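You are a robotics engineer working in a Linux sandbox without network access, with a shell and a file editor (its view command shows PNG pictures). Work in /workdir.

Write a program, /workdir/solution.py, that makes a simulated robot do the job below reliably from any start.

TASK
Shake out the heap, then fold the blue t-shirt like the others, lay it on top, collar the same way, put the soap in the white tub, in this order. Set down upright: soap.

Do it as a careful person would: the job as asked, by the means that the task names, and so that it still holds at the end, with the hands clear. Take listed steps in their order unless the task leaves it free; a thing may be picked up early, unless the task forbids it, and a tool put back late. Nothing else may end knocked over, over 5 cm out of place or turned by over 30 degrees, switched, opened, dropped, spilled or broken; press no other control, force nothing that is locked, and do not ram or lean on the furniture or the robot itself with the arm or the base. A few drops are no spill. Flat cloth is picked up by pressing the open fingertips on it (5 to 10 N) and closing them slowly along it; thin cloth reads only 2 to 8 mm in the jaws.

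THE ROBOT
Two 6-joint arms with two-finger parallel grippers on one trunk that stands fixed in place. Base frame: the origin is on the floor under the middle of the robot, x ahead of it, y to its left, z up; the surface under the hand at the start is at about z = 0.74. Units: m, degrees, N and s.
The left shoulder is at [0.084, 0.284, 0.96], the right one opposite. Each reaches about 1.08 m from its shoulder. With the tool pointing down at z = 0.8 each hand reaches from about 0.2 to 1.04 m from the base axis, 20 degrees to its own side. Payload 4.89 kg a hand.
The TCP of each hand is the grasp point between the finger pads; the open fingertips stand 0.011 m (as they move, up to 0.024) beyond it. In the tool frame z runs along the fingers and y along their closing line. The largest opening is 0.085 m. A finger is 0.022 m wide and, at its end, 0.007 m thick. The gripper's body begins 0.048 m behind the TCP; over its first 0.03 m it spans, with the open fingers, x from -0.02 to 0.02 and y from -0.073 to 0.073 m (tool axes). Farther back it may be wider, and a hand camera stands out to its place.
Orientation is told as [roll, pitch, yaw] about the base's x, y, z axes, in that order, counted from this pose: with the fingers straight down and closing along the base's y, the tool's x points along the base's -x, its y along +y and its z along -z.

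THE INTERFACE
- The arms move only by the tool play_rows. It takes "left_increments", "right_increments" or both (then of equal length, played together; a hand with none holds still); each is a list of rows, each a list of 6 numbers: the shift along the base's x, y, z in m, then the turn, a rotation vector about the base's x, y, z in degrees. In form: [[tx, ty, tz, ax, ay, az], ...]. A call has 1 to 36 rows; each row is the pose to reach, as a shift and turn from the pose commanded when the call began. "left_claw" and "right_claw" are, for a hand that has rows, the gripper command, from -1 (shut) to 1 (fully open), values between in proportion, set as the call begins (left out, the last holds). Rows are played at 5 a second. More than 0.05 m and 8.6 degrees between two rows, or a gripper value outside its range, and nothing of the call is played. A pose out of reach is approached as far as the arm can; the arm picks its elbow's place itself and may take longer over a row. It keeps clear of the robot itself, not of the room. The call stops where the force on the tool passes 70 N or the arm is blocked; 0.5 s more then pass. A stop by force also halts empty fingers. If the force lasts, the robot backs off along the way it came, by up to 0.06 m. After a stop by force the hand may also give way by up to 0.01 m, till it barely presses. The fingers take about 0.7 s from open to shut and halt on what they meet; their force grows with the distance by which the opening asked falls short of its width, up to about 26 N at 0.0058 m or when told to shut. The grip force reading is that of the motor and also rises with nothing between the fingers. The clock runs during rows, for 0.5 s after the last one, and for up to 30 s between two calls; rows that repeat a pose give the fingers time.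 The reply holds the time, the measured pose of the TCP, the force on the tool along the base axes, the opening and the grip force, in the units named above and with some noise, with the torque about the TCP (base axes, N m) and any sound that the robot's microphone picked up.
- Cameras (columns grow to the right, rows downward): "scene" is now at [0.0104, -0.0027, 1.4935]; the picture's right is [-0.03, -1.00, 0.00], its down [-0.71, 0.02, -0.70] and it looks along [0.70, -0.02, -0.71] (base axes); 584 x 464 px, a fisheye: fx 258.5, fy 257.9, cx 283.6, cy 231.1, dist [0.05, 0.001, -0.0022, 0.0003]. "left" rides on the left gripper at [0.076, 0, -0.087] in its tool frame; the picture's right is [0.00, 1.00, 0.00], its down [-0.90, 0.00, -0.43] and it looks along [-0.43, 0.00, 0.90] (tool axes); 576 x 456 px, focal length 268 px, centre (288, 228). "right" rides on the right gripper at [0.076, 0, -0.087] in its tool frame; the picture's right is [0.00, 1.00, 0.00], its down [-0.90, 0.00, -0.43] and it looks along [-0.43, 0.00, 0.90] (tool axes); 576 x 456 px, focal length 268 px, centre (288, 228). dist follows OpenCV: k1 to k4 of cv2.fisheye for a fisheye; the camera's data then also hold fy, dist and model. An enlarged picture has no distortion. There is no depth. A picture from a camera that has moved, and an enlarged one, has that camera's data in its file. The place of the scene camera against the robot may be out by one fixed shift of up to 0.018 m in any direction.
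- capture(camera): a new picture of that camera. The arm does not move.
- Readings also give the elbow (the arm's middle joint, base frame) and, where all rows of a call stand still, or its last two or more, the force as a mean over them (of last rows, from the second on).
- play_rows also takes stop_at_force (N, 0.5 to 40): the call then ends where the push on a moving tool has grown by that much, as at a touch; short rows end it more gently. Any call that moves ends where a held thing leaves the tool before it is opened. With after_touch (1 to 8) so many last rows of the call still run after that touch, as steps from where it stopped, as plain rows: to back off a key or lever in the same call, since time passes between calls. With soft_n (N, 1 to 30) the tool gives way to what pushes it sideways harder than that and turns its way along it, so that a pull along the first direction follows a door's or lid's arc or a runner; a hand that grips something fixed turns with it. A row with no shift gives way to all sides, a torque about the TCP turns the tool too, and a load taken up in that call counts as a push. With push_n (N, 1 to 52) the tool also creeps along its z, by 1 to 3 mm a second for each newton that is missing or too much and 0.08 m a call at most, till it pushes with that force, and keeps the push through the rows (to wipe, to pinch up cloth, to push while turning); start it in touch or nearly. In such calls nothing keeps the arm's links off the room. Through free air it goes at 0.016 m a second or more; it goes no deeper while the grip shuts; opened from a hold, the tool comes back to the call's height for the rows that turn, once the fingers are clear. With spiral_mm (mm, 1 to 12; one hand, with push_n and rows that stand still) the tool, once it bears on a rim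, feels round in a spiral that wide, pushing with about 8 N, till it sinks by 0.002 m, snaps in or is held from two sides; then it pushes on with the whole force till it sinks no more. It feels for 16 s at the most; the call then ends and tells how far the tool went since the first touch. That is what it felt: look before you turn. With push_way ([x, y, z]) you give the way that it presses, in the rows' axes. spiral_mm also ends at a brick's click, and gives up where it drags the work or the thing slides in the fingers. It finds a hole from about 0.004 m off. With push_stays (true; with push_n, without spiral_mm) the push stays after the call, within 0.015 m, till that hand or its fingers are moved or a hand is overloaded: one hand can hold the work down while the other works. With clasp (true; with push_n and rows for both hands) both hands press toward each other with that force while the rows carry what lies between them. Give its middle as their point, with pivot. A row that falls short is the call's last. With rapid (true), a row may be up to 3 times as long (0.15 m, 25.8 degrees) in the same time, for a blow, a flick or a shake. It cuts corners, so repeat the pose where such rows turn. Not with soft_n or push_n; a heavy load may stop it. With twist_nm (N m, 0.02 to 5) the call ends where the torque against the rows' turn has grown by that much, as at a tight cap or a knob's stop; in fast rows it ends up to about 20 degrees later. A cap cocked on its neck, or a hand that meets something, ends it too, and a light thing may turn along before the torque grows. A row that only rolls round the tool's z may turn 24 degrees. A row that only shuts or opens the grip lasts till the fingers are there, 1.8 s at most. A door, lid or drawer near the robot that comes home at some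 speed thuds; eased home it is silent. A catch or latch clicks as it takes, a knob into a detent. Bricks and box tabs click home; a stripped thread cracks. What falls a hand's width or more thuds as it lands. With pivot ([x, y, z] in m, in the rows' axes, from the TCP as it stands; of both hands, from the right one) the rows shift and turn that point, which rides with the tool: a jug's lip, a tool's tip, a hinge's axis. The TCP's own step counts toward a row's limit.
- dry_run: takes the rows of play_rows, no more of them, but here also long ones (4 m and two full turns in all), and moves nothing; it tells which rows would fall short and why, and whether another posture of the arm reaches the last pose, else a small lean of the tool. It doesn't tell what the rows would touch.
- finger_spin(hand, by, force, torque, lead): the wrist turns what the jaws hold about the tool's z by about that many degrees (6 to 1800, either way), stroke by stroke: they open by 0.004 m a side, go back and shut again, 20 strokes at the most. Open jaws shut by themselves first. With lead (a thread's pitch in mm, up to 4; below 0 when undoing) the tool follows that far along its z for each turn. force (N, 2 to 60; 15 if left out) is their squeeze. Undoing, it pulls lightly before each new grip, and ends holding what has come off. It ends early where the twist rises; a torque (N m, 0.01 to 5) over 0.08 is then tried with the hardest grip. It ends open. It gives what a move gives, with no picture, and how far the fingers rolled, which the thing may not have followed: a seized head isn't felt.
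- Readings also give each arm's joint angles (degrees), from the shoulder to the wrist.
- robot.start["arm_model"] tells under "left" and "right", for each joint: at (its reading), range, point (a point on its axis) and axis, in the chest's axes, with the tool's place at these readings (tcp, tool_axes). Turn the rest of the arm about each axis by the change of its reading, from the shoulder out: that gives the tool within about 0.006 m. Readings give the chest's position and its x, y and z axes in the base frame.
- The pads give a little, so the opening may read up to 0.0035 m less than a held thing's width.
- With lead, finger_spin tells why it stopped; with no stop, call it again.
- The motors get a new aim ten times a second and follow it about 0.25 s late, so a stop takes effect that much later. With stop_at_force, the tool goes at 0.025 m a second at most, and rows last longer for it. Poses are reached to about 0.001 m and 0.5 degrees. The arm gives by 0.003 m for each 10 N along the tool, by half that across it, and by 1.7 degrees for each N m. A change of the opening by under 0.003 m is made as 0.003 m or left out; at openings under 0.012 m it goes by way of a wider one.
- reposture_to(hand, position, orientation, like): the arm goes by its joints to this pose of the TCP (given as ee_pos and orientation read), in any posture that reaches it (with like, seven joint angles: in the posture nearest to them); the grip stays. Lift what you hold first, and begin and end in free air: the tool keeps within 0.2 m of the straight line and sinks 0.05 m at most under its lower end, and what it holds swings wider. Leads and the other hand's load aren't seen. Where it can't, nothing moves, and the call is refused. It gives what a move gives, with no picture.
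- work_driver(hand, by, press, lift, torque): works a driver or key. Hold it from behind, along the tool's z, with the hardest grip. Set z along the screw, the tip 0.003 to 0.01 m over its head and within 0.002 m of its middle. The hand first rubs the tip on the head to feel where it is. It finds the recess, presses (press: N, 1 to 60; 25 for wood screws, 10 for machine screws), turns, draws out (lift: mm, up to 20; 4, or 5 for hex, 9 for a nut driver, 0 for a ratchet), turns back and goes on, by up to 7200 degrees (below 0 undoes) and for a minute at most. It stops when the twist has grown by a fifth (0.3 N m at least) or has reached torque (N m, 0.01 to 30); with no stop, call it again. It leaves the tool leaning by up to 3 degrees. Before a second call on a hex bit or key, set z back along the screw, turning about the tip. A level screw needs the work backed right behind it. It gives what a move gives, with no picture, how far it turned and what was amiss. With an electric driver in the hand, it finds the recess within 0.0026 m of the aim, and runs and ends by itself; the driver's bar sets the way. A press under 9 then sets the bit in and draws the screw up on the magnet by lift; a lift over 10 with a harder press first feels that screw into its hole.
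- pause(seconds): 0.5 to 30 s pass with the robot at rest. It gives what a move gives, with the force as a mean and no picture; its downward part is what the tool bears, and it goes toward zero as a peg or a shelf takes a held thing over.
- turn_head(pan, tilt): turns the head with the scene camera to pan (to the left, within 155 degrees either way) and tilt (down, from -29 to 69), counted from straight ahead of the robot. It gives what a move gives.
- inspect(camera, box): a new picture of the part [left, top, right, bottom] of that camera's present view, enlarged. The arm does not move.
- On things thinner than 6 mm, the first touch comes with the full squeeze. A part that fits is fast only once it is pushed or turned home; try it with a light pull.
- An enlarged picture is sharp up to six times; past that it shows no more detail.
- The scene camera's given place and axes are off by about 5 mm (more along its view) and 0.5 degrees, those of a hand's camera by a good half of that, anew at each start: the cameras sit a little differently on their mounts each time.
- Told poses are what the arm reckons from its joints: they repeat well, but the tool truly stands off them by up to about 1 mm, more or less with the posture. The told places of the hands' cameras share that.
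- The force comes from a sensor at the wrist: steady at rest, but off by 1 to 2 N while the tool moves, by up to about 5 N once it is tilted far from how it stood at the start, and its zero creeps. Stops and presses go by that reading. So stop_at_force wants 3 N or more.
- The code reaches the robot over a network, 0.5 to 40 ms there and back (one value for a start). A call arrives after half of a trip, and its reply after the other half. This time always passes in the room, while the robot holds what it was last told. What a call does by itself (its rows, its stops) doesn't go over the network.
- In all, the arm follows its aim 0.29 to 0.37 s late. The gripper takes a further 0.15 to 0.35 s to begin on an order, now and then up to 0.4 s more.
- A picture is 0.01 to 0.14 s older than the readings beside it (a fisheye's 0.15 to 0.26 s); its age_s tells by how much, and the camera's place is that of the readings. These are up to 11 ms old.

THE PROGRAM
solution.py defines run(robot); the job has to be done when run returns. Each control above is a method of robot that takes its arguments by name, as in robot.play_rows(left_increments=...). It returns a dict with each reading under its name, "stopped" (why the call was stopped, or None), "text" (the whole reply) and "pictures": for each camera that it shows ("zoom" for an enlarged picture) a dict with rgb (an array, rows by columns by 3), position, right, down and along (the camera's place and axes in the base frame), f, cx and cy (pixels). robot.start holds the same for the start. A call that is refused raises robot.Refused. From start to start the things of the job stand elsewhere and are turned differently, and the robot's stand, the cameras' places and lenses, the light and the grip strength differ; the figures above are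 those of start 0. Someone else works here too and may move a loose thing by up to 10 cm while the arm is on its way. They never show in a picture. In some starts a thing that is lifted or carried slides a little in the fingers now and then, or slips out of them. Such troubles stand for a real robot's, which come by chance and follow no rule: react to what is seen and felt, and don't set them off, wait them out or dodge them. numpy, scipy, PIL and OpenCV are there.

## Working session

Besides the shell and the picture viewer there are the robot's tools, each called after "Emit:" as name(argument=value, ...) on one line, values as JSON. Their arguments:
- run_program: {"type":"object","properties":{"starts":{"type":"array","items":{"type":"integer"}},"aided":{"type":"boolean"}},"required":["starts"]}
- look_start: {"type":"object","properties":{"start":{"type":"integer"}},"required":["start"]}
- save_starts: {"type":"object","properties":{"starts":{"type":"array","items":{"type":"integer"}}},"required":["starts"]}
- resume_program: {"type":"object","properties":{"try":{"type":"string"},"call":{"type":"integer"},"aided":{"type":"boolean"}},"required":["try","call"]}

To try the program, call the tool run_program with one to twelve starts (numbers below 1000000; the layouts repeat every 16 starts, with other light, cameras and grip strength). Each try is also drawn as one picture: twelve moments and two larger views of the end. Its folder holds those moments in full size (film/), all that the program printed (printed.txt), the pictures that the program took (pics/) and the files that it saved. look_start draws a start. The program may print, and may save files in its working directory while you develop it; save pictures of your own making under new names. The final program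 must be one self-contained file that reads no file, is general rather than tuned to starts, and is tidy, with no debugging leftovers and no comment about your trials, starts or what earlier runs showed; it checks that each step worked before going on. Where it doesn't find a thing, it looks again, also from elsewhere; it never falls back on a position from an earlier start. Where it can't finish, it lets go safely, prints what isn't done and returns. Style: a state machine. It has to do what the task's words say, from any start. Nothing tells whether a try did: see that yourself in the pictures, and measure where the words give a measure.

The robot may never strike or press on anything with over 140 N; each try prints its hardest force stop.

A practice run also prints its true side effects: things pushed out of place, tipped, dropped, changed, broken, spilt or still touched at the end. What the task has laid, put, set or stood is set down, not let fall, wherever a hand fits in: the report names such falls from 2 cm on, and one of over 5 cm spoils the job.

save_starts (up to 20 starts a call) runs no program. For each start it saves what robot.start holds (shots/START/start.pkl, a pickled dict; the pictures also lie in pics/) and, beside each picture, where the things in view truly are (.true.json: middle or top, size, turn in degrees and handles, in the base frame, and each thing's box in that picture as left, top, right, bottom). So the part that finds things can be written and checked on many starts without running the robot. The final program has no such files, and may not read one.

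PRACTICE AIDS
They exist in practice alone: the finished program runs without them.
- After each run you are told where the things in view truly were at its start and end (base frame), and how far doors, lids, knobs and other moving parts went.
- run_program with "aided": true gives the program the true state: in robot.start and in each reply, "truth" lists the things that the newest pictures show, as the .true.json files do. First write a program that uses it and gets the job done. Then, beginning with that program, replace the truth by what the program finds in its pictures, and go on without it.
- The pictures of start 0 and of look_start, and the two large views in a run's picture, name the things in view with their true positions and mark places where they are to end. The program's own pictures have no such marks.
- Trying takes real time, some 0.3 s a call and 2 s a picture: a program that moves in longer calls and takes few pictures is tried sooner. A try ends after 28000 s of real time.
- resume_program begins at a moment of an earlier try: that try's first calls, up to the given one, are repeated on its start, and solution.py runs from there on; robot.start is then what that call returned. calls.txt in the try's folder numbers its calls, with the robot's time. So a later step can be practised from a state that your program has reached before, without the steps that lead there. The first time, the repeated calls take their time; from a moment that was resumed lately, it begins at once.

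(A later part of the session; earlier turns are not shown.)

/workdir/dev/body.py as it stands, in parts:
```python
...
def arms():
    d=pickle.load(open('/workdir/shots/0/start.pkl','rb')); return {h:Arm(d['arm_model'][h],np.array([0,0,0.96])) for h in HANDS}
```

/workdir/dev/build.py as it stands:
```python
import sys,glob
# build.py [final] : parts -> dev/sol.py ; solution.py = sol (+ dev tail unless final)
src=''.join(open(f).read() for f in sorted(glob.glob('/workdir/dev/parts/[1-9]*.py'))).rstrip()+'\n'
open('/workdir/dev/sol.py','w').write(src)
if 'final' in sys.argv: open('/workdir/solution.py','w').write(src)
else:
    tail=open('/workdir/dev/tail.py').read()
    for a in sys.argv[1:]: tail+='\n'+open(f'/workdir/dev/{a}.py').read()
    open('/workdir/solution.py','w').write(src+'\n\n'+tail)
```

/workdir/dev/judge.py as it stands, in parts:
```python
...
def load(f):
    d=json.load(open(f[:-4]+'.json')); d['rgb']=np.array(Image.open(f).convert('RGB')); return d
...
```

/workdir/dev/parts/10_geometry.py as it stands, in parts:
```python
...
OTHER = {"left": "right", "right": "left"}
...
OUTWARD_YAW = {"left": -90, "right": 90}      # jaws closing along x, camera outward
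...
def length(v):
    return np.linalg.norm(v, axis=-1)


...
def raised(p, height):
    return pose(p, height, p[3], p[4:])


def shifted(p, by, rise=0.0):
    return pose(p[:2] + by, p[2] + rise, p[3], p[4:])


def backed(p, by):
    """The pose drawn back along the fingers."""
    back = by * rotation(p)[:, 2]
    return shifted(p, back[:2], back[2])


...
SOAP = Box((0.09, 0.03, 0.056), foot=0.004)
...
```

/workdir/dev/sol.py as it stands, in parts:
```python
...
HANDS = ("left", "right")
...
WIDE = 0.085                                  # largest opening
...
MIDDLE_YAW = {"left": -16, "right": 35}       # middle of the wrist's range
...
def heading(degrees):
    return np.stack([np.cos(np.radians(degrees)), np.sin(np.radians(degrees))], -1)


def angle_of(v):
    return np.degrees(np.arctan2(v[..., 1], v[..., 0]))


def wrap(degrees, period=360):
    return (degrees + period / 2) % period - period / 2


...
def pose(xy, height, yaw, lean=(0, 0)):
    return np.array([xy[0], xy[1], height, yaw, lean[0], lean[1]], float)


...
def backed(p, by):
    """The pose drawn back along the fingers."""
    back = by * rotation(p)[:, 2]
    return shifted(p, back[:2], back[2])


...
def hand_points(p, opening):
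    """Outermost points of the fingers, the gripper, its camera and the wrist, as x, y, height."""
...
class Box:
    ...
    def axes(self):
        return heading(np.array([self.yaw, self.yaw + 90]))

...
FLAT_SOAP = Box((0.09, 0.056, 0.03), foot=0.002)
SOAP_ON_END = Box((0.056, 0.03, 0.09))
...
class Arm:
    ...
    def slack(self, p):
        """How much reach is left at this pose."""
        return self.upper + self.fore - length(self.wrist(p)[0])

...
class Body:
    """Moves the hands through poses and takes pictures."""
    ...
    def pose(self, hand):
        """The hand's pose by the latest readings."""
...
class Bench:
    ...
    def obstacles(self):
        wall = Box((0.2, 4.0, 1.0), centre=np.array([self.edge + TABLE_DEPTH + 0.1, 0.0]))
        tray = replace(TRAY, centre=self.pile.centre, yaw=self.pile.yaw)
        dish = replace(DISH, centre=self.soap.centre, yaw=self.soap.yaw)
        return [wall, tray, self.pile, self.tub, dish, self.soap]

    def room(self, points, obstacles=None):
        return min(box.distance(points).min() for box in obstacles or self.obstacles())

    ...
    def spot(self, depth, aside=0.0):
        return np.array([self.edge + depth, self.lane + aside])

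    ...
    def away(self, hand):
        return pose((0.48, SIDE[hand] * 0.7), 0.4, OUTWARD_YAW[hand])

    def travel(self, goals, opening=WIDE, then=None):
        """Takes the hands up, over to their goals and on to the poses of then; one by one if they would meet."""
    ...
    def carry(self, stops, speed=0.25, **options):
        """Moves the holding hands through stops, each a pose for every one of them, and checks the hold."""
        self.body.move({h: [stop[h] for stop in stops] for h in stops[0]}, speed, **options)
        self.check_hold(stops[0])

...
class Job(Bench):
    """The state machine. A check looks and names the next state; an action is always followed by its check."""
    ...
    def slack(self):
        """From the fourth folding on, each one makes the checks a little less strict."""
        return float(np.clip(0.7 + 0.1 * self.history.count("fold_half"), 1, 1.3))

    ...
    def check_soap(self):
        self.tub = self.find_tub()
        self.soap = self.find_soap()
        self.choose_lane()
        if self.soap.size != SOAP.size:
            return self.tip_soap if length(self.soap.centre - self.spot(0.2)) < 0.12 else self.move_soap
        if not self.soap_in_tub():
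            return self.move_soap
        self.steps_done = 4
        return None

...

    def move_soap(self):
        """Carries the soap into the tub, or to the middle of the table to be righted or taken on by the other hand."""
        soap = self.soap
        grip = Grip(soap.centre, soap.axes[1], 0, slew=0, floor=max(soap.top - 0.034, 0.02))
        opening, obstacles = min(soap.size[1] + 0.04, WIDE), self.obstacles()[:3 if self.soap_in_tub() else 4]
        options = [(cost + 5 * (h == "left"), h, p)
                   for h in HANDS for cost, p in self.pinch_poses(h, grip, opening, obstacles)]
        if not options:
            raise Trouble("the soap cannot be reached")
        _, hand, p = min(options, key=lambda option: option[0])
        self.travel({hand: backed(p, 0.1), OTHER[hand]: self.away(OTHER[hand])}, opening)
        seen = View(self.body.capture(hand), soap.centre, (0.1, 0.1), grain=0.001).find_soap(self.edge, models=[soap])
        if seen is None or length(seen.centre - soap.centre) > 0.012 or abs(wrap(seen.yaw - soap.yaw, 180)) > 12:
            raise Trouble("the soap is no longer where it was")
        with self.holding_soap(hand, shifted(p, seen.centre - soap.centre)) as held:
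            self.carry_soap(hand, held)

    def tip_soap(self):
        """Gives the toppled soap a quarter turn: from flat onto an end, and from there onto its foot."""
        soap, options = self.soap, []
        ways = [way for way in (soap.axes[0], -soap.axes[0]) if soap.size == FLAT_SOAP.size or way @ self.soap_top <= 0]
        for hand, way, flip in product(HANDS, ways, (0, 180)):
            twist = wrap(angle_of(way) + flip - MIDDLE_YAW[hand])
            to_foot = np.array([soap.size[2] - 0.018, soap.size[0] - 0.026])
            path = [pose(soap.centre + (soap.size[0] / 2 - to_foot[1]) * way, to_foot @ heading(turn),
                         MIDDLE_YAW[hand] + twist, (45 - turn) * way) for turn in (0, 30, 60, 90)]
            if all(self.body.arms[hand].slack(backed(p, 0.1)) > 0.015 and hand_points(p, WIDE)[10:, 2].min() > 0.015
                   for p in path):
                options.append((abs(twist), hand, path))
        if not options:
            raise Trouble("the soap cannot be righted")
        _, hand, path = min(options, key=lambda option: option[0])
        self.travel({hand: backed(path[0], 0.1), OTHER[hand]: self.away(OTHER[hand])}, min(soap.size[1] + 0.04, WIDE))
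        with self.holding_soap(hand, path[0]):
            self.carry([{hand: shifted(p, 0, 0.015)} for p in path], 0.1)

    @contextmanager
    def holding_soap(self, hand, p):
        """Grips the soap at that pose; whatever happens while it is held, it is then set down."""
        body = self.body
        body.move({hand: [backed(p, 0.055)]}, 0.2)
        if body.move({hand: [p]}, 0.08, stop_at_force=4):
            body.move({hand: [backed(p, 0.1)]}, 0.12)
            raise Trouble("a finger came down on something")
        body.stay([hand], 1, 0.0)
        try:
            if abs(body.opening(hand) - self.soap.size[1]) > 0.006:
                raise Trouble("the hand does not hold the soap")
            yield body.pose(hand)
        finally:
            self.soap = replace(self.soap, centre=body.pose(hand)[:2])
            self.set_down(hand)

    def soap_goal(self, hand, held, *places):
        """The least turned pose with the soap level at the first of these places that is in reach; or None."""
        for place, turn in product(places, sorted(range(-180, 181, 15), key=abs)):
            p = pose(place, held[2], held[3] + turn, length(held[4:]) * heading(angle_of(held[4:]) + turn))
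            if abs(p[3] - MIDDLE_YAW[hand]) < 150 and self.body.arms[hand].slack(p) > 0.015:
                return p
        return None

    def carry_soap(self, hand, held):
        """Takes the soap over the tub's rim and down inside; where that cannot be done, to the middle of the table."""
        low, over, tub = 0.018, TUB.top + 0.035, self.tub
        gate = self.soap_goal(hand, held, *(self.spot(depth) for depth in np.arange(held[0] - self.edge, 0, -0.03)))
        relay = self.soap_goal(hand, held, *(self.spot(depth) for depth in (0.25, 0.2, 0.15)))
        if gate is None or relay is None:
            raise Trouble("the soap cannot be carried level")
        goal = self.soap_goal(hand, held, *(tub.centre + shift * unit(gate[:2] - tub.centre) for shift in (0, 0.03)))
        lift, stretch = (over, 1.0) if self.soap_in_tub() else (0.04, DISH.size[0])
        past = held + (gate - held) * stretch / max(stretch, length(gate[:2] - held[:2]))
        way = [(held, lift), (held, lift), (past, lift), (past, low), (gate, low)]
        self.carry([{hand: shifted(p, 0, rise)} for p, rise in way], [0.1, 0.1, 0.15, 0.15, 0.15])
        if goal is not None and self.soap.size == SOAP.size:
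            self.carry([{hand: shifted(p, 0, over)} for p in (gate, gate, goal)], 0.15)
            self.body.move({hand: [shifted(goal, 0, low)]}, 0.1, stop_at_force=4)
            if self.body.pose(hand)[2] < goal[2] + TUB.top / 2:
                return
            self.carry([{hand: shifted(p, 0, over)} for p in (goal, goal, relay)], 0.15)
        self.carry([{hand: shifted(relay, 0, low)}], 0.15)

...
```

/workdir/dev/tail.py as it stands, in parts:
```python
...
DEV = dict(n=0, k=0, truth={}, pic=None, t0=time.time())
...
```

```bash
cd /workdir/dev; cat parts/60_job.py; cat parts/30_sight.py
```

```text
# ---------------------------------------------------------------- the job

class Job(Bench):
    """The state machine. A check looks and names the next state; an action is always followed by its check."""
    MOST_ACTIONS = 110
    ACTIONS_TO_REFOLD = 18
    MOST_TROUBLES = 25

    def __init__(self, robot):
        super().__init__(robot)
        self.steps = ["shake out the heap", "fold the shirt", "lay it on the pile", "put the soap in the tub"]
        self.steps_done = 0
        self.history = []
        self.shirt = self.frame = self.packet = self.plan = self.move = None
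        self.soap_top = AHEAD
        self.checks = {self.draw: self.examine, self.spread: self.examine, self.retrieve: self.examine,
                       self.smooth: self.examine, self.fold_side: self.check_strip, self.fold_half: self.check_packet,
                       self.stack: self.check_stack, self.align: self.check_stack,
                       self.move_soap: self.check_soap, self.tip_soap: self.check_soap}

    def run(self):
        """Goes from state to state until the job is done or has been tried for long enough."""
        state, troubles = self.survey, 0
        while state and len(self.history) < self.MOST_ACTIONS and troubles < self.MOST_TROUBLES:
            try:
                following = state()
            except Trouble as trouble:
                print(f"{state.__name__}: {trouble}")
                troubles += 1
                following = state
                self.let_go()
            if state in self.checks:
                self.history.append(self.move if state == self.spread else state.__name__)
                print(f"Action {len(self.history)}: {self.history[-1]}")
            state = self.checks.get(state, following)
        with suppress(Trouble):
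            self.travel({h: self.away(h) for h in HANDS})
        if self.steps[self.steps_done:]:
            print("Not done: " + ", ".join(self.steps[self.steps_done:]))

    def in_a_row(self, *actions):
        """How many of the latest actions were among these."""
        return len(list(takewhile(actions.__contains__, reversed(self.history))))

    def let_go(self):
        """Sets down what the hands still hold, well in from the table's edge, and parts them if they are close."""
        body = self.body
        poses = {h: body.pose(h) for h in HANDS if EMPTY < body.opening(h) < 0.016}
        if any(p[2] > 0.085 or p[0] < self.edge for p in poses.values()):
            for hand in set(HANDS) - set(poses):
                with suppress(Trouble):
                    body.move({hand: [shifted(body.pose(hand), (0, SIDE[hand] * 0.1), 0.08), self.parked(hand)]}, 0.4)
            shift = self.spot(0.44) - np.mean([p[:2] for p in poses.values()], 0)
            with suppress(Trouble):
                body.move({h: [raised(shifted(p, shift), height) for height in (0.2, 0.04)] for h, p in poses.items()})
        with suppress(Trouble):
            if poses:
                body.stay(poses, 1, 0.04)
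        for hand in sorted(HANDS, key=lambda h: body.pose(h)[0]):
            if body.gap({}) < ARM_GAP:
                p = body.pose(hand)
                with suppress(Trouble):
                    body.move({hand: [raised(shifted(p, (0, SIDE[hand] * 0.1)), max(p[2], CLEAR))]})

    # ------------------------------------------------------------ finding things

    def survey(self):
        """Finds the pile and the tub with the head, then measures everything from above."""
        body = self.body
        for view in self.look_around():
            self.pile, self.tub = view.find_pile() or self.pile, view.find_tub() or self.tub
            if self.pile and self.tub:
                break
        else:
            raise Trouble("the pile or the white tub is not in view")
        pile = None
        for shift in ((0.08, 0.0), (0.0, 0.06), (0.14, -0.1)):
            self.travel({"left": self.overlook("left", self.pile.centre + shift, 0.46), "right": self.parked("right")})
            picture = body.capture("left")
            view = View(picture, self.pile.centre + [0.05, -0.12], (0.45, 0.35), grain=0.002)
            self.edge = view.find_table_edge(self.pile.centre[0] - 0.1) or self.edge
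            self.soap = view.find_soap(self.pile.centre[0] - 0.15) or self.soap
            close = body.enlarge("left", picture, self.pile.centre, (0.17, 0.17))
            pile = pile or View(close, self.pile.centre, (0.2, 0.2), grain=0.001).find_pile()
            if pile and self.edge and self.soap:
                self.pile = pile
                self.choose_lane()
                return self.examine
        raise Trouble("the soap, the pile or the table's edge is not in view")

    # ------------------------------------------------------------ shaking out

    def examine(self):
        """Picks the move that gets the shirt nearer to lying flat, face down, with its hem far."""
        self.steps_done = 0
        shirt = self.shirt = self.look()
        if shirt is None:
            return self.retrieve if self.in_a_row("retrieve") < 6 else None
        collar, hem = next(iter(shirt.collars(shoulder=0.08)), None), shirt.hem()
        self.frame = self.laid_out(collar)
        if self.frame:
            rolled = SHIRT_LENGTH - np.array([self.frame.reach(shirt.outline, out)[1] for out in (-0.1, 0.1)])
            if hem and rolled.max() < 0.018 + 0.004 * self.in_a_row("smooth") and np.ptp(rolled) < 0.02:
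                self.steps_done = 1
                return self.check_strip
            if rolled.max() < 0.06 and self.in_a_row("smooth") < 2:
                return self.smooth
        for self.move, choices in self.spreads(collar, hem):
            self.plan = self.in_a_row(self.move) < 3 and self.plan_pinch(*choices, opening=0.034)
            if self.plan:
                return self.spread
        return self.retrieve if self.in_a_row("draw") % 5 == 4 else self.draw

    def laid_out(self, collar):
        """The frame from the neck toward the hem if the shirt lies open and face down with its hem far, else None."""
        shirt = self.shirt
        if not (collar and self.in_a_row("smooth", "hem")) or shirt.shows_print:
            return None
        neck = collar.frame.origin
        frame = Frame(neck, unit([0.36, np.mean(Frame(neck, AHEAD).span(shirt.outline, 0.36))]))
        sides = np.abs([frame.span(shirt.outline, up) for up in (0.08, 0.3, 0.38)])
        area = (frame.measure(shirt.points)[0] < UPPER_LENGTH).sum() * shirt.view.grain ** 2
        enough = (0.925 - 0.007 * self.history.count("hem")) * UPPER_AREA
        whole = area > enough and sides.min() > 0.14 and sides.sum(1).min() > 0.3
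        straight = abs(angle_of(frame.up)) < 15 and abs(frame.left @ collar.frame.up) < 0.2
        return frame if whole and straight and neck[0] > self.edge - 0.012 else None

    def spreads(self, collar, hem):
        """The pairs of places to spread the shirt by, the most promising first."""
        shirt = self.shirt
        if not self.history or self.in_a_row("hem", "shoulders", "side", "open", "smooth") >= 12:
            return
        trailing = hem and hem.frame.up[0] > -0.5
        flat = trailing and hem.is_open
        if flat and (not collar or length(collar.frame.origin - hem.frame.origin) > SHIRT_LENGTH - 0.035):
            inside = 0.003 * hem.frame.up + 0.01 * np.outer((-1, 1), hem.frame.left)
            yield "hem", self.edge_grips(hem.corners + inside, at_neck=False)
        for beyond in (0.08, 0.13) if collar else ():
            index = collar.tips + np.array([-1, 1]) * round(beyond / shirt.STEP)
            yield "shoulders", self.edge_grips(shirt.point(index) + 0.008 * collar.frame.up, at_neck=True)
        if collar or flat:
            down = collar.frame.up if collar else -hem.frame.up
            pairs = [(shirt.end(unit(down + 0.8 * out)), shirt.end(unit(out - 0.4 * down)))
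                     for out in (perp(down), -perp(down)) if out[0] < 0.7]
            yield "side", [grips for a, b in pairs if length(a - b) > 0.2 for grips in self.corner_grips(a, b)]
        if trailing:
            yield "open", self.corner_grips(*hem.corners)
        if self.in_a_row("draw", "retrieve"):
            a, b = shirt.end(AHEAD), shirt.partner(shirt.end(AHEAD))
        else:
            a, b = (shirt.end(unit([-1, y])) for y in (0.8, -0.8))
        if b is not None and length(a - b) > 0.17:
            yield "open", self.corner_grips(a, b)

    def edge_grips(self, places, at_neck):
        """The left hand takes the wearer's right side, unless that crosses the arms. The places run anticlockwise."""
        left, right = places[::-1] if at_neck == self.shirt.shows_print else places
        turn = turn_to_level(left, right)
        grips = {h: Grip(place, unit(right - left), -turn) for h, place in zip(HANDS, (left, right))}
        return [grips] if abs(turn) < 125 else []

    def corner_grip(self, corner, yaw):
        inward = self.shirt.inward(corner)
        place = corner + 0.018 * inward
        place[0] = max(place[0], self.edge + 0.015)
        return Grip(place, perp(inward), yaw)

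    def corner_grips(self, *corners):
        """The ways in which the two hands can take two corners without crossing."""
        ways = [(pair, turn_to_level(*pair)) for pair in (corners, corners[::-1])]
        return [{h: self.corner_grip(corner, OUTWARD_YAW[h] / 2 - 0.6 * turn) for h, corner in zip(HANDS, pair)}
                for pair, turn in ways if abs(turn) < 125]

    def draw(self):
        """Takes the shirt up by its nearest corner, so that the farthest one comes to trail."""
        corner = self.shirt.end(-AHEAD)
        plan = self.plan_pinch(*({h: self.corner_grip(corner, OUTWARD_YAW[h] / 3)} for h in HANDS), opening=0.045)
        self.draw_in(self.pinch(plan, 0.045, thickness=0.014))

    def retrieve(self):
        """Takes the shirt up by its middle, wherever on the table it lies."""
        shirt = self.shirt = next(filter(None, (view.find_shirt(self.edge) for view in self.look_around())), None)
        if shirt is None:
            raise Trouble("the blue shirt is not to be seen on the table")
        place = shirt.middle()
        under = [box for box in self.obstacles()[1:4] if box.distance(np.array([[*place, 0]]))[0] < 0.03]
        floor = max([box.top + 0.005 for box in under], default=0)
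        place = shirt.view.lifted(place, floor + 0.02)
        plan = self.plan_pinch(*({h: Grip(place, AHEAD, OUTWARD_YAW[h], floor=floor)} for h in HANDS), opening=0.06)
        self.draw_in(self.pinch(plan, 0.06, thickness=0.03))

    def draw_in(self, holds):
        """Shakes the shirt from one hand and lays it along the lane; it stays above the table in case it slips."""
        (hand, held), = holds.items()
        high = {hand: pose(self.spot(0.16), 0.58, held[3])}
        self.carry([{hand: raised(held, 0.16 + 2.2 * max(0, abs(held[1] - self.lane) - 0.15))}, high], 0.4)
        self.shake(high)
        far = self.spot(min(0.56, 1.04 - self.edge), SIDE[hand] * 0.03)
        end = self.spot(min(0.56, 0.97 - self.edge), SIDE[hand] * 0.08)
        way = [(self.spot(0.06), 0.64), (far, 0.04), (end, 0.025)]
        self.carry([{hand: pose(place, height, held[3])} for place, height in way])
        self.body.stay([hand], 1, 0.045)

    def spread(self):
        """Shakes the shirt out between two corners and draws it flat onto the table over the edge."""
        held = self.pinch(self.plan, 0.034, thickness=0.01)
        line, middle = held["left"][:2] - held["right"][:2], (held["left"][:2] + held["right"][:2]) / 2
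        turn, width = turn_to_level(held["left"][:2], held["right"][:2]), min(length(line), 0.46)
        yaws = {h: np.clip(held[h][3] + turn, MIDDLE_YAW[h] - 150, MIDDLE_YAW[h] + 150) for h in HANDS}

        def lifting(t):
            centre, way = middle + t * (self.spot(0.1) - middle), heading(angle_of(line) + t * turn)
            return {h: pose(centre + SIDE[h] * way * width / 2, 0.1 + 0.48 * t ** 1.5, p[3] + t * (yaws[h] - p[3]),
                            p[4:] * (1 - t * t)) for h, p in held.items()}

        def stop(depth, height, wider=0.0, free=(-1, 1)):
            ys = self.lane + np.array([1, -1]) * (width + wider) / 2
            ys = np.clip(ys + np.clip((np.clip(ys, *free) - ys).sum(), -0.04, 0.04), *free)
            return {h: pose((self.edge + depth, y), height, yaws[h]) for h, y in zip(HANDS, ys)}

        self.carry([lifting(t) for t in np.linspace(0, 1, 5)], 0.4)
        self.carry([stop(0.1, 0.58, min(0.1, 0.48 - width))], stop_at_force=3)
        width = self.body.pose("left")[1] - self.body.pose("right")[1] - 0.012
        self.shake(stop(0.1, 0.6))
        free = np.add(self.free_span(0.35, 0.55), (0.05, -0.05))
        front = max(-0.09, 0.28 - self.edge)
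        end = {"side": 0.435, "hem": 0.455 if self.shirt.shows_print else 0.48}.get(self.move, 0.48)
        way = [stop(front, 0.58), stop(front, 0.25), stop(0.1, 0.11), stop(0.3, 0.09),
               stop(end - 0.04, 0.05, free=free), stop(end, 0.014, free=free)]
        self.carry(way, [0.3, 0.4, 0.25, 0.25, 0.25, 0.25])
        self.comb({h: unit([1, 0.5 * SIDE[h]]) for h in HANDS}, 0.03, 0.015)

    def smooth(self):
        """Flicks the hem over where it has turned back."""
        frame = self.frame
        ends = {h: min(frame.reach(self.shirt.outline, SIDE[h] * 0.1)[1], SHIRT_LENGTH - 0.025) for h in HANDS}
        self.stroke({h: [pose(frame.place(up, SIDE[h] * 0.1), height, OUTWARD_YAW[h], 20 * frame.up)
                         for up, height in ((2 * end - SHIRT_LENGTH - 0.03, 0.006), (end - 0.02, 0.006),
                                            (end - 0.005, 0.016), (SHIRT_LENGTH + 0.005, 0.016))]
                     for h, end in ends.items()}, 0.06)

# ---------------------------------------------------------------- seeing

def project(picture, points):
    """The pixels at which points of the base frame appear."""
    offset = points - np.array(picture["position"])
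    x, y, z = (offset @ np.array(picture[axis]) for axis in ("right", "down", "along"))
    if picture.get("model") == "fisheye":
        radius = np.hypot(x, y) + 1e-12
        angle = np.arctan2(radius, z)
        scale = angle * np.polyval([*picture["dist"][::-1], 1], angle ** 2) / radius
    else:
        scale = 1 / np.maximum(z, 1e-3)
    return np.stack([picture["cx"] + picture["f"] * scale * x,
                     picture["cy"] + picture.get("fy", picture["f"]) * scale * y], -1)


def opened(mask, size):
    return cv2.morphologyEx(mask.astype(np.uint8), cv2.MORPH_OPEN, np.ones((size, size), np.uint8))


def area_of(outline):
    """Signed: positive for an outline that runs anticlockwise."""
    return (perp(outline) * np.roll(outline, -1, 0)).sum() / 2


def hull_of(points):
    return cv2.convexHull(points.astype(np.float32))[:, 0]


def square_up(outline, model):
    """The box around a roughly rectangular outline, turned as its four sides are on the mean."""
    yaw = cv2.minAreaRect(outline.astype(np.float32))[2]
    for _ in range(2):
        slants = []
        for way in heading(yaw + np.arange(0, 360, 90)):
            out, along = (outline - outline.mean(0)) @ way, (outline - outline.mean(0)) @ perp(way)
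            side = (out > 0) & (np.abs(along) < 0.33 * np.ptp(along))
            slants.append(np.polyfit(along[side], out[side], 1)[0] if side.sum() > 5 else 0)
        yaw -= np.degrees(np.mean(slants))
    axes = heading(np.array([yaw, yaw + 90]))
    low, high = np.percentile(outline @ axes.T, [1, 99], axis=0)
    return replace(model, size=(*(high - low), model.size[2]), centre=(low + high) / 2 @ axes, yaw=yaw)


def turned_to(box, yaw):
    """The same box, told from the side that faces most nearly that way."""
    quarters = round(wrap(yaw - box.yaw) / 90)
    size = (box.size[1], box.size[0], box.size[2]) if quarters % 2 else box.size
    return replace(box, size=size, yaw=yaw + wrap(box.yaw - yaw, 90))


def collar_zone(box):
    """Places where the collar seam of a folded shirt runs if the box's yaw points to the collar."""
    grid = np.array(list(product(np.arange(0.016, 0.075, 0.001), np.arange(-0.045, 0.046, 0.003))))
    return box.centre + np.c_[box.size[0] / 2 - grid[:, 0], grid[:, 1]] @ box.axes


class View:
    """A picture redrawn as a plan of a stretch of the table, with its colours sorted."""

    def __init__(self, picture, centre, half, height=0.004, grain=0.0015):
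        self.eye = np.array(picture["position"]) - at((0, 0), 0)
        self.corner, self.height, self.grain = np.add(centre, half), height, grain
        rows, columns = np.indices(np.round(2 * np.array(half) / grain).astype(int))
        self.xy = self.corner - grain * np.stack([rows, columns], -1)
        pixels = project(picture, np.dstack([self.xy, np.full(rows.shape, TABLE_Z + height)])).astype(np.float32)
        self.rgb = cv2.remap(picture["rgb"], pixels, None, cv2.INTER_LINEAR)
        self.seen = ((pixels > 1) & (pixels < np.array(picture["rgb"].shape[1::-1]) - 2)).all(-1)
        r, g, b = cv2.split(np.log(cv2.GaussianBlur(self.rgb.astype(np.float32), (0, 0), 0.8) + 4))
        red, yellow = r - g, g - b
        lit = self.seen & (np.maximum(r, b) > np.log(28))
        glaring = r > np.log(235)
        self.seams = cv2.GaussianBlur(g, (0, 0), 0.003 / grain) - g
        self.red = lit & (red > np.where(glaring, 0.25, 0.4)) & (yellow < 0.55 * red)

        # The shirt is told from the greener tray by comparison with the deepest blue in view.
        cool = lit & (red + yellow < -0.3)
        greenish = 0.56 * yellow - 0.44 * red
        deep = cool & (greenish < 0.08)
        like_deep = [c < (np.median(c[deep]) if deep.any() else -1) + 0.13 for c in (yellow, greenish)]
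        self.blue = cool & np.where(b > np.log(225), greenish < 0.13, like_deep[0] & like_deep[1])
        self.teal = cool & ~self.blue

        # Yellow and white are told by comparison with the table's wood, which takes out the camera's colour cast.
        woody = lit & (red < 0.4) & (yellow < 0.75)
        plain = woody & (red > 0.07) & (yellow > 0.22) & (g > np.log(60)) & ~glaring
        wood_red, wood_yellow, wood_light = (np.median(c[plain]) if plain.mean() > 0.03 else usual
                                             for c, usual in ((red, 0.2), (yellow, 0.45), (g, 5.0)))
        bright = lit & (g > wood_light - 0.6)
        tinted = yellow > np.where(glaring, 0.3, 0.55) * wood_yellow
        yellowness = np.where(lit & (red > -0.06), yellow - red - wood_yellow + wood_red, 0)
        self.yellow = yellowness > 0.17
        self.glow = yellowness * np.minimum(1, np.exp(g - wood_light + 0.5))      # wood looks yellow in deep shade
        self.white = bright & (np.abs(red + 0.2 - wood_red) < 0.14) & (np.abs(yellow + 0.39 - wood_yellow) < 0.15)
        self.wood = woody & tinted & (glaring | (red > max(0.03, wood_red - 0.13))) & ~self.yellow & ~self.red

    def cells(self, xy):
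        """Row and column of places."""
        return (self.corner - xy) / self.grain

    def sample(self, layer, xy):
        return map_coordinates(layer.astype(np.float32), np.moveaxis(self.cells(xy), -1, 0), order=1)

    def inside(self, outline):
        mask = np.zeros(self.seen.shape, np.uint8)
        cv2.fillPoly(mask, [np.round(self.cells(outline)[:, ::-1]).astype(np.int32)], 1)
        return mask > 0

    def blobs(self, mask, least):
        """The outlines of the patches of at least that area, anticlockwise, the largest first."""
        contours, _ = cv2.findContours(opened(mask, 2 if self.grain > 0.002 else 3), cv2.RETR_EXTERNAL,
                                       cv2.CHAIN_APPROX_NONE)
        outlines = [self.corner - self.grain * c[:, 0, ::-1] for c in contours if len(c) > 8]
        outlines = [o if area_of(o) > 0 else o[::-1] for o in outlines]
        return sorted((o for o in outlines if area_of(o) >= least), key=area_of, reverse=True)

    def shadow(self, xy, height):
        """Where places at that height show in this plan."""
        return self.eye[:2] + (xy - self.eye[:2]) * (self.eye[2] - self.height) / (self.eye[2] - height)

    def beside(self, mask, outline):
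        """Which points of an outline have that colour close by."""
        reach = 2 * round(0.012 / self.grain) + 1
        return self.sample(cv2.dilate(opened(mask, 2), np.ones((reach, reach), np.uint8)), outline) > 0.5

    def fit_box(self, edge, model, taper=0.0):
        """The box whose silhouette passes best through the edge points, and the misfit."""
        points = edge[::max(1, len(edge) // 120)]

        def misfit(v):
            box = replace(model, centre=v[:2], yaw=v[2])
            top = box.corners()
            foot = top + taper * unit(box.centre - top)
            top, foot = self.shadow(top, box.top), self.shadow(foot, box.foot)
            ways = np.r_[box.axes, perp(unit(top - foot))]
            ways = np.r_[ways, -ways].T
            return (points @ ways - (np.r_[top, foot] @ ways).max(0)).max(1)

        middle = (edge.min(0) + edge.max(0)) / 2
        guess = 2 * middle - self.shadow(middle, (model.foot + model.top) / 2)
        starts = sorted((np.r_[guess, yaw] for yaw in range(-90, 90, 15)), key=lambda v: np.abs(misfit(v)).mean())
        fit = min((least_squares(misfit, v, loss="soft_l1", f_scale=0.002, x_scale=[0.01, 0.01, 5], max_nfev=25)
                   for v in starts[:3]), key=lambda f: f.cost)
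        return replace(model, centre=fit.x[:2], yaw=wrap(fit.x[2], 180)), np.abs(fit.fun).mean()

    def best_box(self, edges, models, tolerance, taper=0.0):
        fits = [self.fit_box(edge, model, taper) for edge, model in product(edges[:6], models)
                if len(edge) > 0.9 * sum(model.size[:2]) / self.grain]
        box, misfit = min(fits, key=lambda f: f[1], default=(None, np.inf))
        return box if misfit < tolerance else None

    def lifted(self, outline, height):
        """Where an outline of this plan truly is if it lies at that height."""
        return self.eye[:2] + (outline - self.eye[:2]) * (self.eye[2] - height) / (self.eye[2] - self.height)

    def stitching(self, xy):
        """How strongly dark seam lines show around these places."""
        return np.percentile(self.sample(self.seams, xy), 96)

    def find_pile(self):
        """The red top shirt, known by the teal tray around it; its yaw points to its collar."""
        for top in self.blobs(self.red, 0.03):
            box = square_up(self.lifted(top, PILE.foot), PILE)
            whole = np.abs(np.sort(box.size[:2]) - np.sort(PILE.size[:2])).max() < 0.035
            if whole and self.beside(self.teal, top + 0.008 * unit(top - top.mean(0))).mean() > 0.25:
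                sides = [turned_to(box, box.yaw + turn) for turn in (0, 90, 180, 270)]
                best = max(sides, key=lambda side: self.stitching(self.shadow(collar_zone(side), PILE.top)))
                return replace(best, yaw=wrap(best.yaw))
        return None

    def find_shirt(self, beyond=0.0):
        """As much of the blue shirt as lies farther out than that x."""
        blue = self.blue & (self.xy[..., 0] > beyond)
        patches = [outline for outline in self.blobs(blue, 0.008) if blue[self.inside(outline)].mean() > 0.55]
        return Shirt(self, patches[0]) if patches else None

    def find_tub(self):
        """The white tub: the pale patch on the table that has its shape."""
        wood = np.concatenate([np.empty((0, 2)), *self.blobs(self.wood, 0.02)])
        if not len(wood):
            return None
        table = self.inside(hull_of(wood))
        pale = self.white | self.seen & ~self.wood & ~self.blue & ~self.teal & ~self.red & (self.rgb[..., 1] > 50)
        outlines = self.blobs(opened(pale & table, round(0.02 / self.grain)), 0.035)
        return self.best_box([o[self.beside(self.wood, o)] for o in outlines], [TUB], 0.009, taper=0.02)

    def soap_outlines(self, beyond, level=0.17):
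        """Yellow patches of the soap's size on the table and off the shirt, whose print is yellow too."""
        mask = (self.glow > level) & (self.xy[..., 0] > beyond)
        for outline in self.blobs(self.blue, 0.01)[:1]:
            mask &= ~self.inside(outline)
        size = 2 * round(0.003 / self.grain) + 1
        mask = cv2.morphologyEx(mask.astype(np.uint8), cv2.MORPH_CLOSE, np.ones((size, size), np.uint8))
        hulls = [self.inside(hull_of(o)) for o in self.blobs(mask, 0.0016) if area_of(o) < 0.016]
        return [self.blobs(hull, 0)[0] for hull in hulls]

    def find_soap(self, beyond, tolerance=0.004, models=(SOAP,)):
        """The soap, if it stands like one of the models farther out than that x."""
        outlines = [o for level in (0.11, 0.17, 0.26) for o in self.soap_outlines(beyond, level)[:2]]
        return self.best_box(outlines, models, tolerance)

    def top_of_label(self, soap):
        """The way to the top of the soap that lies flat: the small print runs below its name."""
        grid = np.stack(np.meshgrid(np.linspace(-0.025, 0.025, 51), np.linspace(0.012, 0.019, 8)), -1)
        ink = [-self.sample(self.rgb[..., 0], soap.centre + grid * (1, side) @ soap.axes).mean() for side in (1, -1)]
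        return soap.axes[1] * np.sign(ink[1] - ink[0])

    def find_table_edge(self, beyond):
        """The x of the table's near edge: where the wood ends, short of a place known to be on it."""
        wood = self.wood.astype(np.float32)
        bare = (self.seen & ~self.wood & ~self.blue & ~self.teal & ~self.red).astype(np.float32)
        band = max(2, round(0.015 / self.grain))
        score = [(wood[k - band:k].mean(0) * bare[k:k + band].mean(0)).mean() for k in range(band, len(wood) - band)]
        x = self.xy[band:len(wood) - band, 0, 0] + self.grain / 2
        score = np.where(x < beyond, score, 0)
        return x[score.argmax()] if score.max() > 0.15 else None
```

```bash
cd /workdir/dev; cat tail.py; cat > t_tip.py <<'E'
import pickle,glob,numpy as np
from sol import *
class R: pass
r=R(); r.start=pickle.load(open(sorted(glob.glob('/workdir/shots/*/start.pkl'))[0],'rb'))
b=Body(r)
def feas(soap,top,back):
    ways=[way for way in (soap.axes[0], -soap.axes[0]) if soap.size == FLAT_SOAP.size or way @ top <= 0]
    o=[]
    for hand, way, flip in product(HANDS, ways, (0, 180)):
        twist = wrap(angle_of(way) + flip - MIDDLE_YAW[hand])
        to_foot = np.array([soap.size[2] - 0.018, soap.size[0] - 0.026])
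        path = [pose(soap.centre + (soap.size[0] / 2 - to_foot[1]) * way, to_foot @ heading(turn), MIDDLE_YAW[hand] + twist, (45 - turn) * way) for turn in (0, 30, 60, 90)]
        sl=min(b.arms[hand].slack(backed(p, back)) for p in path)
        if sl>0.015 and all(hand_points(p, WIDE)[10:, 2].min() > 0.015 for p in path): o.append((abs(twist),hand,sl))
    return min(o,default=None)
for x in (0.5,0.55,0.6,0.65,0.7,0.75):
  for back in (0.1,0.06):
    for m in (FLAT_SOAP,SOAP_ON_END):
        res=[feas(replace(m,centre=np.array([x,y]),yaw=yaw),heading(yaw)*s,back) for y in (-0.03,0.03,0.15) for yaw in range(0,180,15) for s in (1,-1)]
        print(x,back,m.size,sum(q is None for q in res),len(res),max([q[0] for q in res if q],default=0))
E
python3 build.py x15; python3 t_tip.py; grep -h -o "edge[ =:]*[0-9.]*" /workdir/runs/054*/log.txt /workdir/runs/049*/log.txt 2>/dev/null | sort | uniq -c | head -20
```

```text
# ---- development only
import sys, os, re, time, pickle, traceback
from PIL import Image
SHIRT_AREA = 0.181
DEV = dict(n=0, k=0, truth={}, pic=None, t0=time.time())
def truth(name='blue t-shirt'): return DEV['truth'].get(name)
def startno(): return int(re.search(r'start(\d+)', os.getcwd()).group(1))
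_call = Body.call
def call(s, name, **k):
    r = _call(s, name, **k); DEV['n'] += 1
    for t in r.get('truth') or []: DEV['truth'][t['name']] = t
    for p in (r.get('pictures') or {}).values(): DEV['pic'] = p
    extra = [l for l in r['text'].split('\n') if not l.startswith(('left_', 'right_', 'chest', 'head', 'time_s', 'left joints', 'right joints', 'stops so'))]
    if name in ('play_rows', 'pause'):
        f = lambda h: '%s(%.3f %.3f %.3f|%.0f %.0f %.0f) F%.0f,%.0f,%.0f o%.1f' % (h[0], *s.pose(h), *s.now[h + '_wrist_force'], s.opening(h) * 1000)
        print('  #%d t%.0f' % (DEV['n'], s.now['time_s']), *[f(h) for h in HANDS if h + '_increments' in k], *extra)
    return r
Body.call = call
_rows = Body.rows
def rows(s, paths, speed):
    r = _rows(s, paths, speed); g = min(s.gap(dict(zip(paths, x))) for x in r[::2])
    if g < 0.03: print('  gap %.3f' % g)
    return r
Body.rows = rows
def keep(job, tag, view=None, pic=None):
    DEV['k'] += 1; name = 'v%02d_%s' % (DEV['k'], tag)
    Image.fromarray(view.rgb if view else pic['rgb']).save(name + '.png')
    t = truth(); print('PIC', name, 'call', DEV['n'], t and (t['own_corners'], t['neck'], t['lies_open'], t['top_z']))
    if view: pickle.dump(dict(cam=DEV['pic'], E=job.edge, yc=job.lane, truth=t, state={k: (vars(v) if isinstance(v, Box) else v) for k, v in vars(job).items() if k in ('edge', 'lane', 'pile', 'tub', 'soap', 'history')} | ({'frame': (job.frame.origin, job.frame.up)} if job.frame else {})), open(name + '.pkl', 'wb'))
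def side_view(job, tag, centre, half=0.25):
    keep(job, tag, pic=job.body.enlarge('scene', job.body.capture('scene'), np.array(centre), (half, half)))
_look = Bench.look
def look(s, *a, **k):
    sh = _look(s, *a, **k)
    if sh is None: print('  no shirt'); return sh
    keep(s, s.history[-1] if s.history else 'heap', sh.view)
    hem = sh.hem(); print('  lane %.3f' % s.lane, 'hem', hem and (hem.corners.round(2).tolist(), bool(hem.is_open)), 'collar', [c.frame.origin.round(2).tolist() for c in sh.collars(0.08)[:1]], 'print', sh.shows_print, 'tub', s.tub.centre.round(3), 'soap', s.soap.centre.round(3), 'open %.2f' % (area_of(sh.outline) / SHIRT_AREA))
    if s.frame is not None and DEV.get('state') == 'check_strip': print('SPAN', ' '.join('%.2f:(%.3f %.3f)' % (u, *s.frame.span(sh.outline, u)) for u in (0.05, 0.12, 0.2, 0.3, 0.4, 0.46)), 'len %.3f' % s.frame.reach(sh.outline, 0)[1])
    return sh
Bench.look = look
_lp = Bench.look_at_pile
def look_at_pile(s, height):
    v = _lp(s, height)
    if DEV['state'] == 'check_stack': keep(s, 'pile', v); side_view(s, 'pileside', s.pile.centre, 0.17)
    else: b = v.find_pile(); print('  pile', s.pile.centre.round(3), b and (b.centre.round(3), np.round(b.size, 3), round(b.yaw, 1)))
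    return v
_sh = Job.see_hem
def see_hem(s, place):
    r = _sh(s, place); print('  see_hem', place.round(3), r is not None and (r - place).round(3)); return r
Job.see_hem = see_hem
Bench.look_at_pile = look_at_pile
_flaws = Packet.flaws
def flaws(s, model, slack):
    size = np.array(s.box.size[:2]); sun = s.sun is not None and np.array(s.frame.measure(s.sun))
    print('PACKET size', size.round(3), 'model', np.round(model.size[:2], 3), 'out %.3f fill %.3f' % (s.sticks_out, area_of(s.outline) / size.prod()), 'sun', sun is not False and np.round([size[0] / 2 - sun[0], sun[1]], 3),
          'offset', ((s.box.centre - model.centre) @ model.axes.T).round(3), 'turn %.1f' % (s.box.yaw - model.yaw))
    return _flaws(s, model, slack)
Packet.flaws = flaws
def logged(f):
    def g(s): DEV['state'] = f.__name__; print('STATE', f.__name__, s.move if f.__name__ == 'spread' else '', 't%.0f real %.0f call %d' % (s.body.now['time_s'], time.time() - DEV['t0'], DEV['n'])); return f(s)
    g.__name__ = f.__name__; return g
for _n in ('survey examine draw retrieve spread smooth check_strip fold_side fold_half check_packet stack check_stack align check_soap move_soap tip_soap').split():
    if hasattr(Job, _n): setattr(Job, _n, logged(getattr(Job, _n)))
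_comb = Bench.comb
def comb(s, ways, *a, **k):
    if DEV.get('state') in DEV.get('watch', ()):
        side_view(s, 'held_' + DEV['state'], np.mean([s.body.pose(h)[:2] for h in ways], 0) - [0.05, 0], 0.22)
    return _comb(s, ways, *a, **k)
Bench.comb = comb
def restore(robot, path):
    if 'left_ee_pos' not in robot.start: robot.start.update(robot.pause(seconds=0.5))
    if 'arm_model' not in robot.start: robot.start['arm_model'] = pickle.load(open('/workdir/shots/0/start.pkl', 'rb'))['arm_model']
    job = Job(robot)
    for k, v in pickle.load(open(path, 'rb'))['state'].items(): setattr(job, k, Box(**v) if isinstance(v, dict) else Frame(*v) if k == 'frame' else v)
    return job
def go(job, state):
    job.survey = lambda: state
    job.run()
def main(robot): Job(robot).run()
def run(robot):
    sys.stdout = open('log.txt', 'w', buffering=1)
    try: main(robot)
    except Exception: traceback.print_exc(file=sys.stdout)
    print('END real %.0f' % (time.time() - DEV['t0']))
0.5 0.1 (0.09, 0.056, 0.03) 0 72 89.0
0.5 0.1 (0.056, 0.03, 0.09) 0 72 89.00000000000001
0.5 0.06 (0.09, 0.056, 0.03) 0 72 89.0
0.5 0.06 (0.056, 0.03, 0.09) 0 72 89.00000000000001
0.55 0.1 (0.09, 0.056, 0.03) 0 72 89.0
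0.55 0.1 (0.056, 0.03, 0.09) 0 72 89.00000000000001
0.55 0.06 (0.09, 0.056, 0.03) 0 72 89.0
0.55 0.06 (0.056, 0.03, 0.09) 0 72 89.00000000000001
0.6 0.1 (0.09, 0.056, 0.03) 4 72 179.0
0.6 0.1 (0.056, 0.03, 0.09) 7 72 89.00000000000001
0.6 0.06 (0.09, 0.056, 0.03) 0 72 164.0
0.6 0.06 (0.056, 0.03, 0.09) 0 72 89.00000000000001
0.65 0.1 (0.09, 0.056, 0.03) 18 72 149.0
0.65 0.1 (0.056, 0.03, 0.09) 22 72 89.00000000000001
0.65 0.06 (0.09, 0.056, 0.03) 8 72 179.0
0.65 0.06 (0.056, 0.03, 0.09) 13 72 89.00000000000001
0.7 0.1 (0.09, 0.056, 0.03) 40 72 134.0
0.7 0.1 (0.056, 0.03, 0.09) 42 72 89.00000000000001
0.7 0.06 (0.09, 0.056, 0.03) 22 72 149.0
0.7 0.06 (0.056, 0.03, 0.09) 32 72 89.00000000000001
0.75 0.1 (0.09, 0.056, 0.03) 52 72 119.0
0.75 0.1 (0.056, 0.03, 0.09) 55 72 89.00000000000001
0.75 0.06 (0.09, 0.056, 0.03) 46 72 121.0
0.75 0.06 (0.056, 0.03, 0.09) 48 72 89.00000000000001
```

```bash
cd /workdir; ls runs | tail -30; python3 - <<'E'
import glob,pickle,numpy as np
v={}
for f in glob.glob('/workdir/runs/04[3-9]*/v01*.pkl'):
    try: d=pickle.load(open(f,'rb')); v[f.split('/')[3]]=(round(d['E'],3),round(d['yc'],2))
    except Exception as e: pass
print(sorted(v.values()))
E
cat dev/fake2.py | head -80
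```

```text
050_start1020
050_start1021
050_start1022
050_start1023
051_start1024
051_start1025
051_start1026
051_start1027
051_start1028
051_start1029
051_start1030
051_start1031
051_start1032
051_start1033
051_start1034
051_start1035
052_start1025
053_start1025
054_start1036
054_start1037
054_start1038
054_start1039
054_start1040
054_start1041
054_start1042
054_start1043
054_start1044
054_start1045
054_start1046
054_start1047
[(np.float64(0.343), 0.22), (np.float64(0.346), 0.15), (np.float64(0.349), 0.17), (np.float64(0.354), 0.08), (np.float64(0.395), 0.1), (np.float64(0.404), 0.14), (np.float64(0.452), 0.08), (np.float64(0.498), 0.11), (np.float64(0.499), 0.05), (np.float64(0.501), 0.09), (np.float64(0.501), 0.12), (np.float64(0.502), 0.02)]
"kinematic stand-in for the robot: checks row limits and reach, no physics"
import pickle, numpy as np
from scipy.spatial.transform import Rotation
HANDS=('left','right')
class Fake:
    class Refused(Exception): pass
    def __init__(s,n=4,pic=None):
        s.start=pickle.load(open(f'/workdir/shots/{n}/start.pkl','rb')); s.st={k:v for k,v in s.start.items() if k.startswith(('left_','right_','time'))}
        s.pic=pic; s.t=0
    def reply(s,**k): return dict(s.st,text='',stopped=None,time_s=s.t,**k)
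    def play_rows(s,**k):
        lim=3 if k.get('rapid') else 1
        for h in HANDS:
            rows=k.get(h+'_increments')
            if not rows: continue
            assert len(rows)<=36
            p0=np.array(s.st[h+'_ee_pos']); r0=Rotation.from_euler('xyz',s.st[h+'_orientation'],degrees=True); lp,lr=p0,r0
            for r in rows:
                p=p0+r[:3]; R=Rotation.from_rotvec(r[3:],degrees=True)*r0
                assert np.linalg.norm(p-lp)<=0.05*lim and np.degrees((R*lr.inv()).magnitude())<=8.6*lim,('row too long',h,np.linalg.norm(p-lp),np.degrees((R*lr.inv()).magnitude()))
                lp,lr=p,R
            s.st[h+'_ee_pos']=lp.round(4).tolist(); s.st[h+'_orientation']=lr.as_euler('xyz',degrees=True).round(1).tolist(); n=len(rows)
            if h+'_claw' in k: s.st[h+'_opening']=max(0.003,(k[h+'_claw']+1)/2*0.085)
        s.t+=n/5+0.5
        return s.reply()
    def pause(s,seconds): return s.reply()
    def turn_head(s,**k): return s.reply()
    def capture(s,camera): return dict(text='',pictures={camera:s.pic if s.pic and camera=='left' else s.start['pictures'][camera]})
    def inspect(s,camera,box): return dict(text='',pictures={'zoom':s.pic or s.start['pictures'][camera]})
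```

```bash
cd /workdir/dev; cat ed.py; python3 - <<'E'
import re
p='parts/80_soap.py'; s=open(p).read()
a=s.index('    def tip_soap(self):'); b=s.index('    @contextmanager')
s=s[:a]+'''    def plan_tipping(self):
        """A hand and its poses that tip the toppled soap over, clear of other things; or None."""
        soap, options = self.soap, []
        ways = [way for way in (soap.axes[0], -soap.axes[0]) if soap.size == FLAT_SOAP.size or way @ self.soap_top <= 0]
        to_foot = np.array([soap.size[2] - 0.018, soap.size[0] - 0.026])
        for hand, way, flip in product(HANDS, ways, (0, 180)):
            twist = wrap(angle_of(way) + flip - MIDDLE_YAW[hand])
            path = [pose(soap.centre + (soap.size[0] / 2 - to_foot[1]) * way, to_foot @ heading(turn),
                         MIDDLE_YAW[hand] + twist, (45 - turn) * way) for turn in (0, 30, 60, 90)]
            body = np.concatenate([hand_points(p, WIDE)[10:] for p in path])
            clear = min(body[:, 2].min(), self.room(body, self.obstacles()[:4])) > 0.015
            if clear and abs(twist) < 150 and all(self.body.arms[hand].slack(backed(p, 0.06)) > 0.015 for p in path):
                options.append((abs(twist), hand, path))
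        return min(options, key=lambda option: option[0])[1:] if options else None

    def tip_soap(self):
        """Gives the toppled soap a quarter turn: from flat onto an end, and from there onto its foot."""
        hand, path = self.plan
        self.travel({hand: raised(backed(path[0], 0.06), 0.15), OTHER[hand]: self.away(OTHER[hand])}, self.soap_gap())
        with self.holding_soap(hand, path[0]):
            self.carry([{hand: shifted(p, 0, 0.015)} for p in path], 0.1)

'''+s[b:]
s=s.replace('''            return self.tip_soap if length(self.soap.centre - self.spot(0.2)) < 0.12 else self.move_soap
''','''            self.plan = length(self.soap.centre - self.spot(0.15)) < 0.12 and self.plan_tipping()
            return self.tip_soap if self.plan else self.move_soap
''')
s=s.replace('''    def move_soap(self):''','''    def soap_gap(self):
        """How wide the jaws are opened for the soap."""
        return min(self.soap.size[1] + 0.04, WIDE)

    def move_soap(self):''')
s=s.replace("opening, obstacles = min(soap.size[1] + 0.04, WIDE), ","opening, obstacles = self.soap_gap(), ")
s=s.replace('''            self.soap = replace(self.soap, centre=body.pose(hand)[:2])
''','''            self.soap = replace(self.soap, centre=body.pose(hand)[:2])
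            self.soap_top = heading(angle_of(self.soap_top) + body.pose(hand)[3] - p[3])
''')
s=s.replace('''            p = pose(place, held[2], held[3] + turn, length(held[4:]) * heading(angle_of(held[4:]) + turn))
''','''            p = swung(held, place, turn)
''')
s=s.replace('''        relay = self.soap_goal(hand, held, *(self.spot(depth) for depth in (0.25, 0.2, 0.15)))
''','''        if self.soap.size == SOAP.size:
            relay = self.soap_goal(hand, held, *(self.spot(depth) for depth in (0.25, 0.2, 0.15)))
        else:
            relay = swung(held, self.spot(max(0.1, 0.56 - self.edge)), OUTWARD_YAW[hand] - held[3])
''')
open(p,'w').write(s)
p='parts/10_geometry.py'; s=open(p).read()
s=s.replace('''def backed(p, by):''','''def swung(p, xy, turn):
    """The pose at another place, turned about the plumb line."""
    return pose(xy, p[2], p[3] + turn, length(p[4:]) * heading(angle_of(p[4:]) + turn))


def backed(p, by):''')
open(p,'w').write(s)
E
cat >> x15.py <<'E'
_see = Job.see_soap
def see_soap(s, place):
    r = _see(s, place); DEV['k'] += 1
    pickle.dump(dict(pic=DEV['pic'], soap=r and vars(r), top=s.soap_top, truth=DEV['truth'].get('soap')), open('s%02d.pkl' % DEV['k'], 'wb'))
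    print('SEE', DEV['k'], r, 'top', s.soap_top.round(2), DEV['truth'].get('soap')); return r
Job.see_soap = see_soap
E
python3 build.py x15; awk 'length>120' sol.py; python3 -c "import sol"
```

```text
P='/workdir/dev/parts/'
def sub(f,a,b,cnt=1):
    f=f if f[0]=='/' else P+f
    s=open(f).read(); assert a in s,(f,a); open(f,'w').write(s.replace(a,b,cnt))
def between(f,a,b,new):
    f=f if f[0]=='/' else P+f
    s=open(f).read(); i=s.index(a); j=s.index(b,i) if b else len(s); open(f,'w').write(s[:i]+new+s[j:])
```

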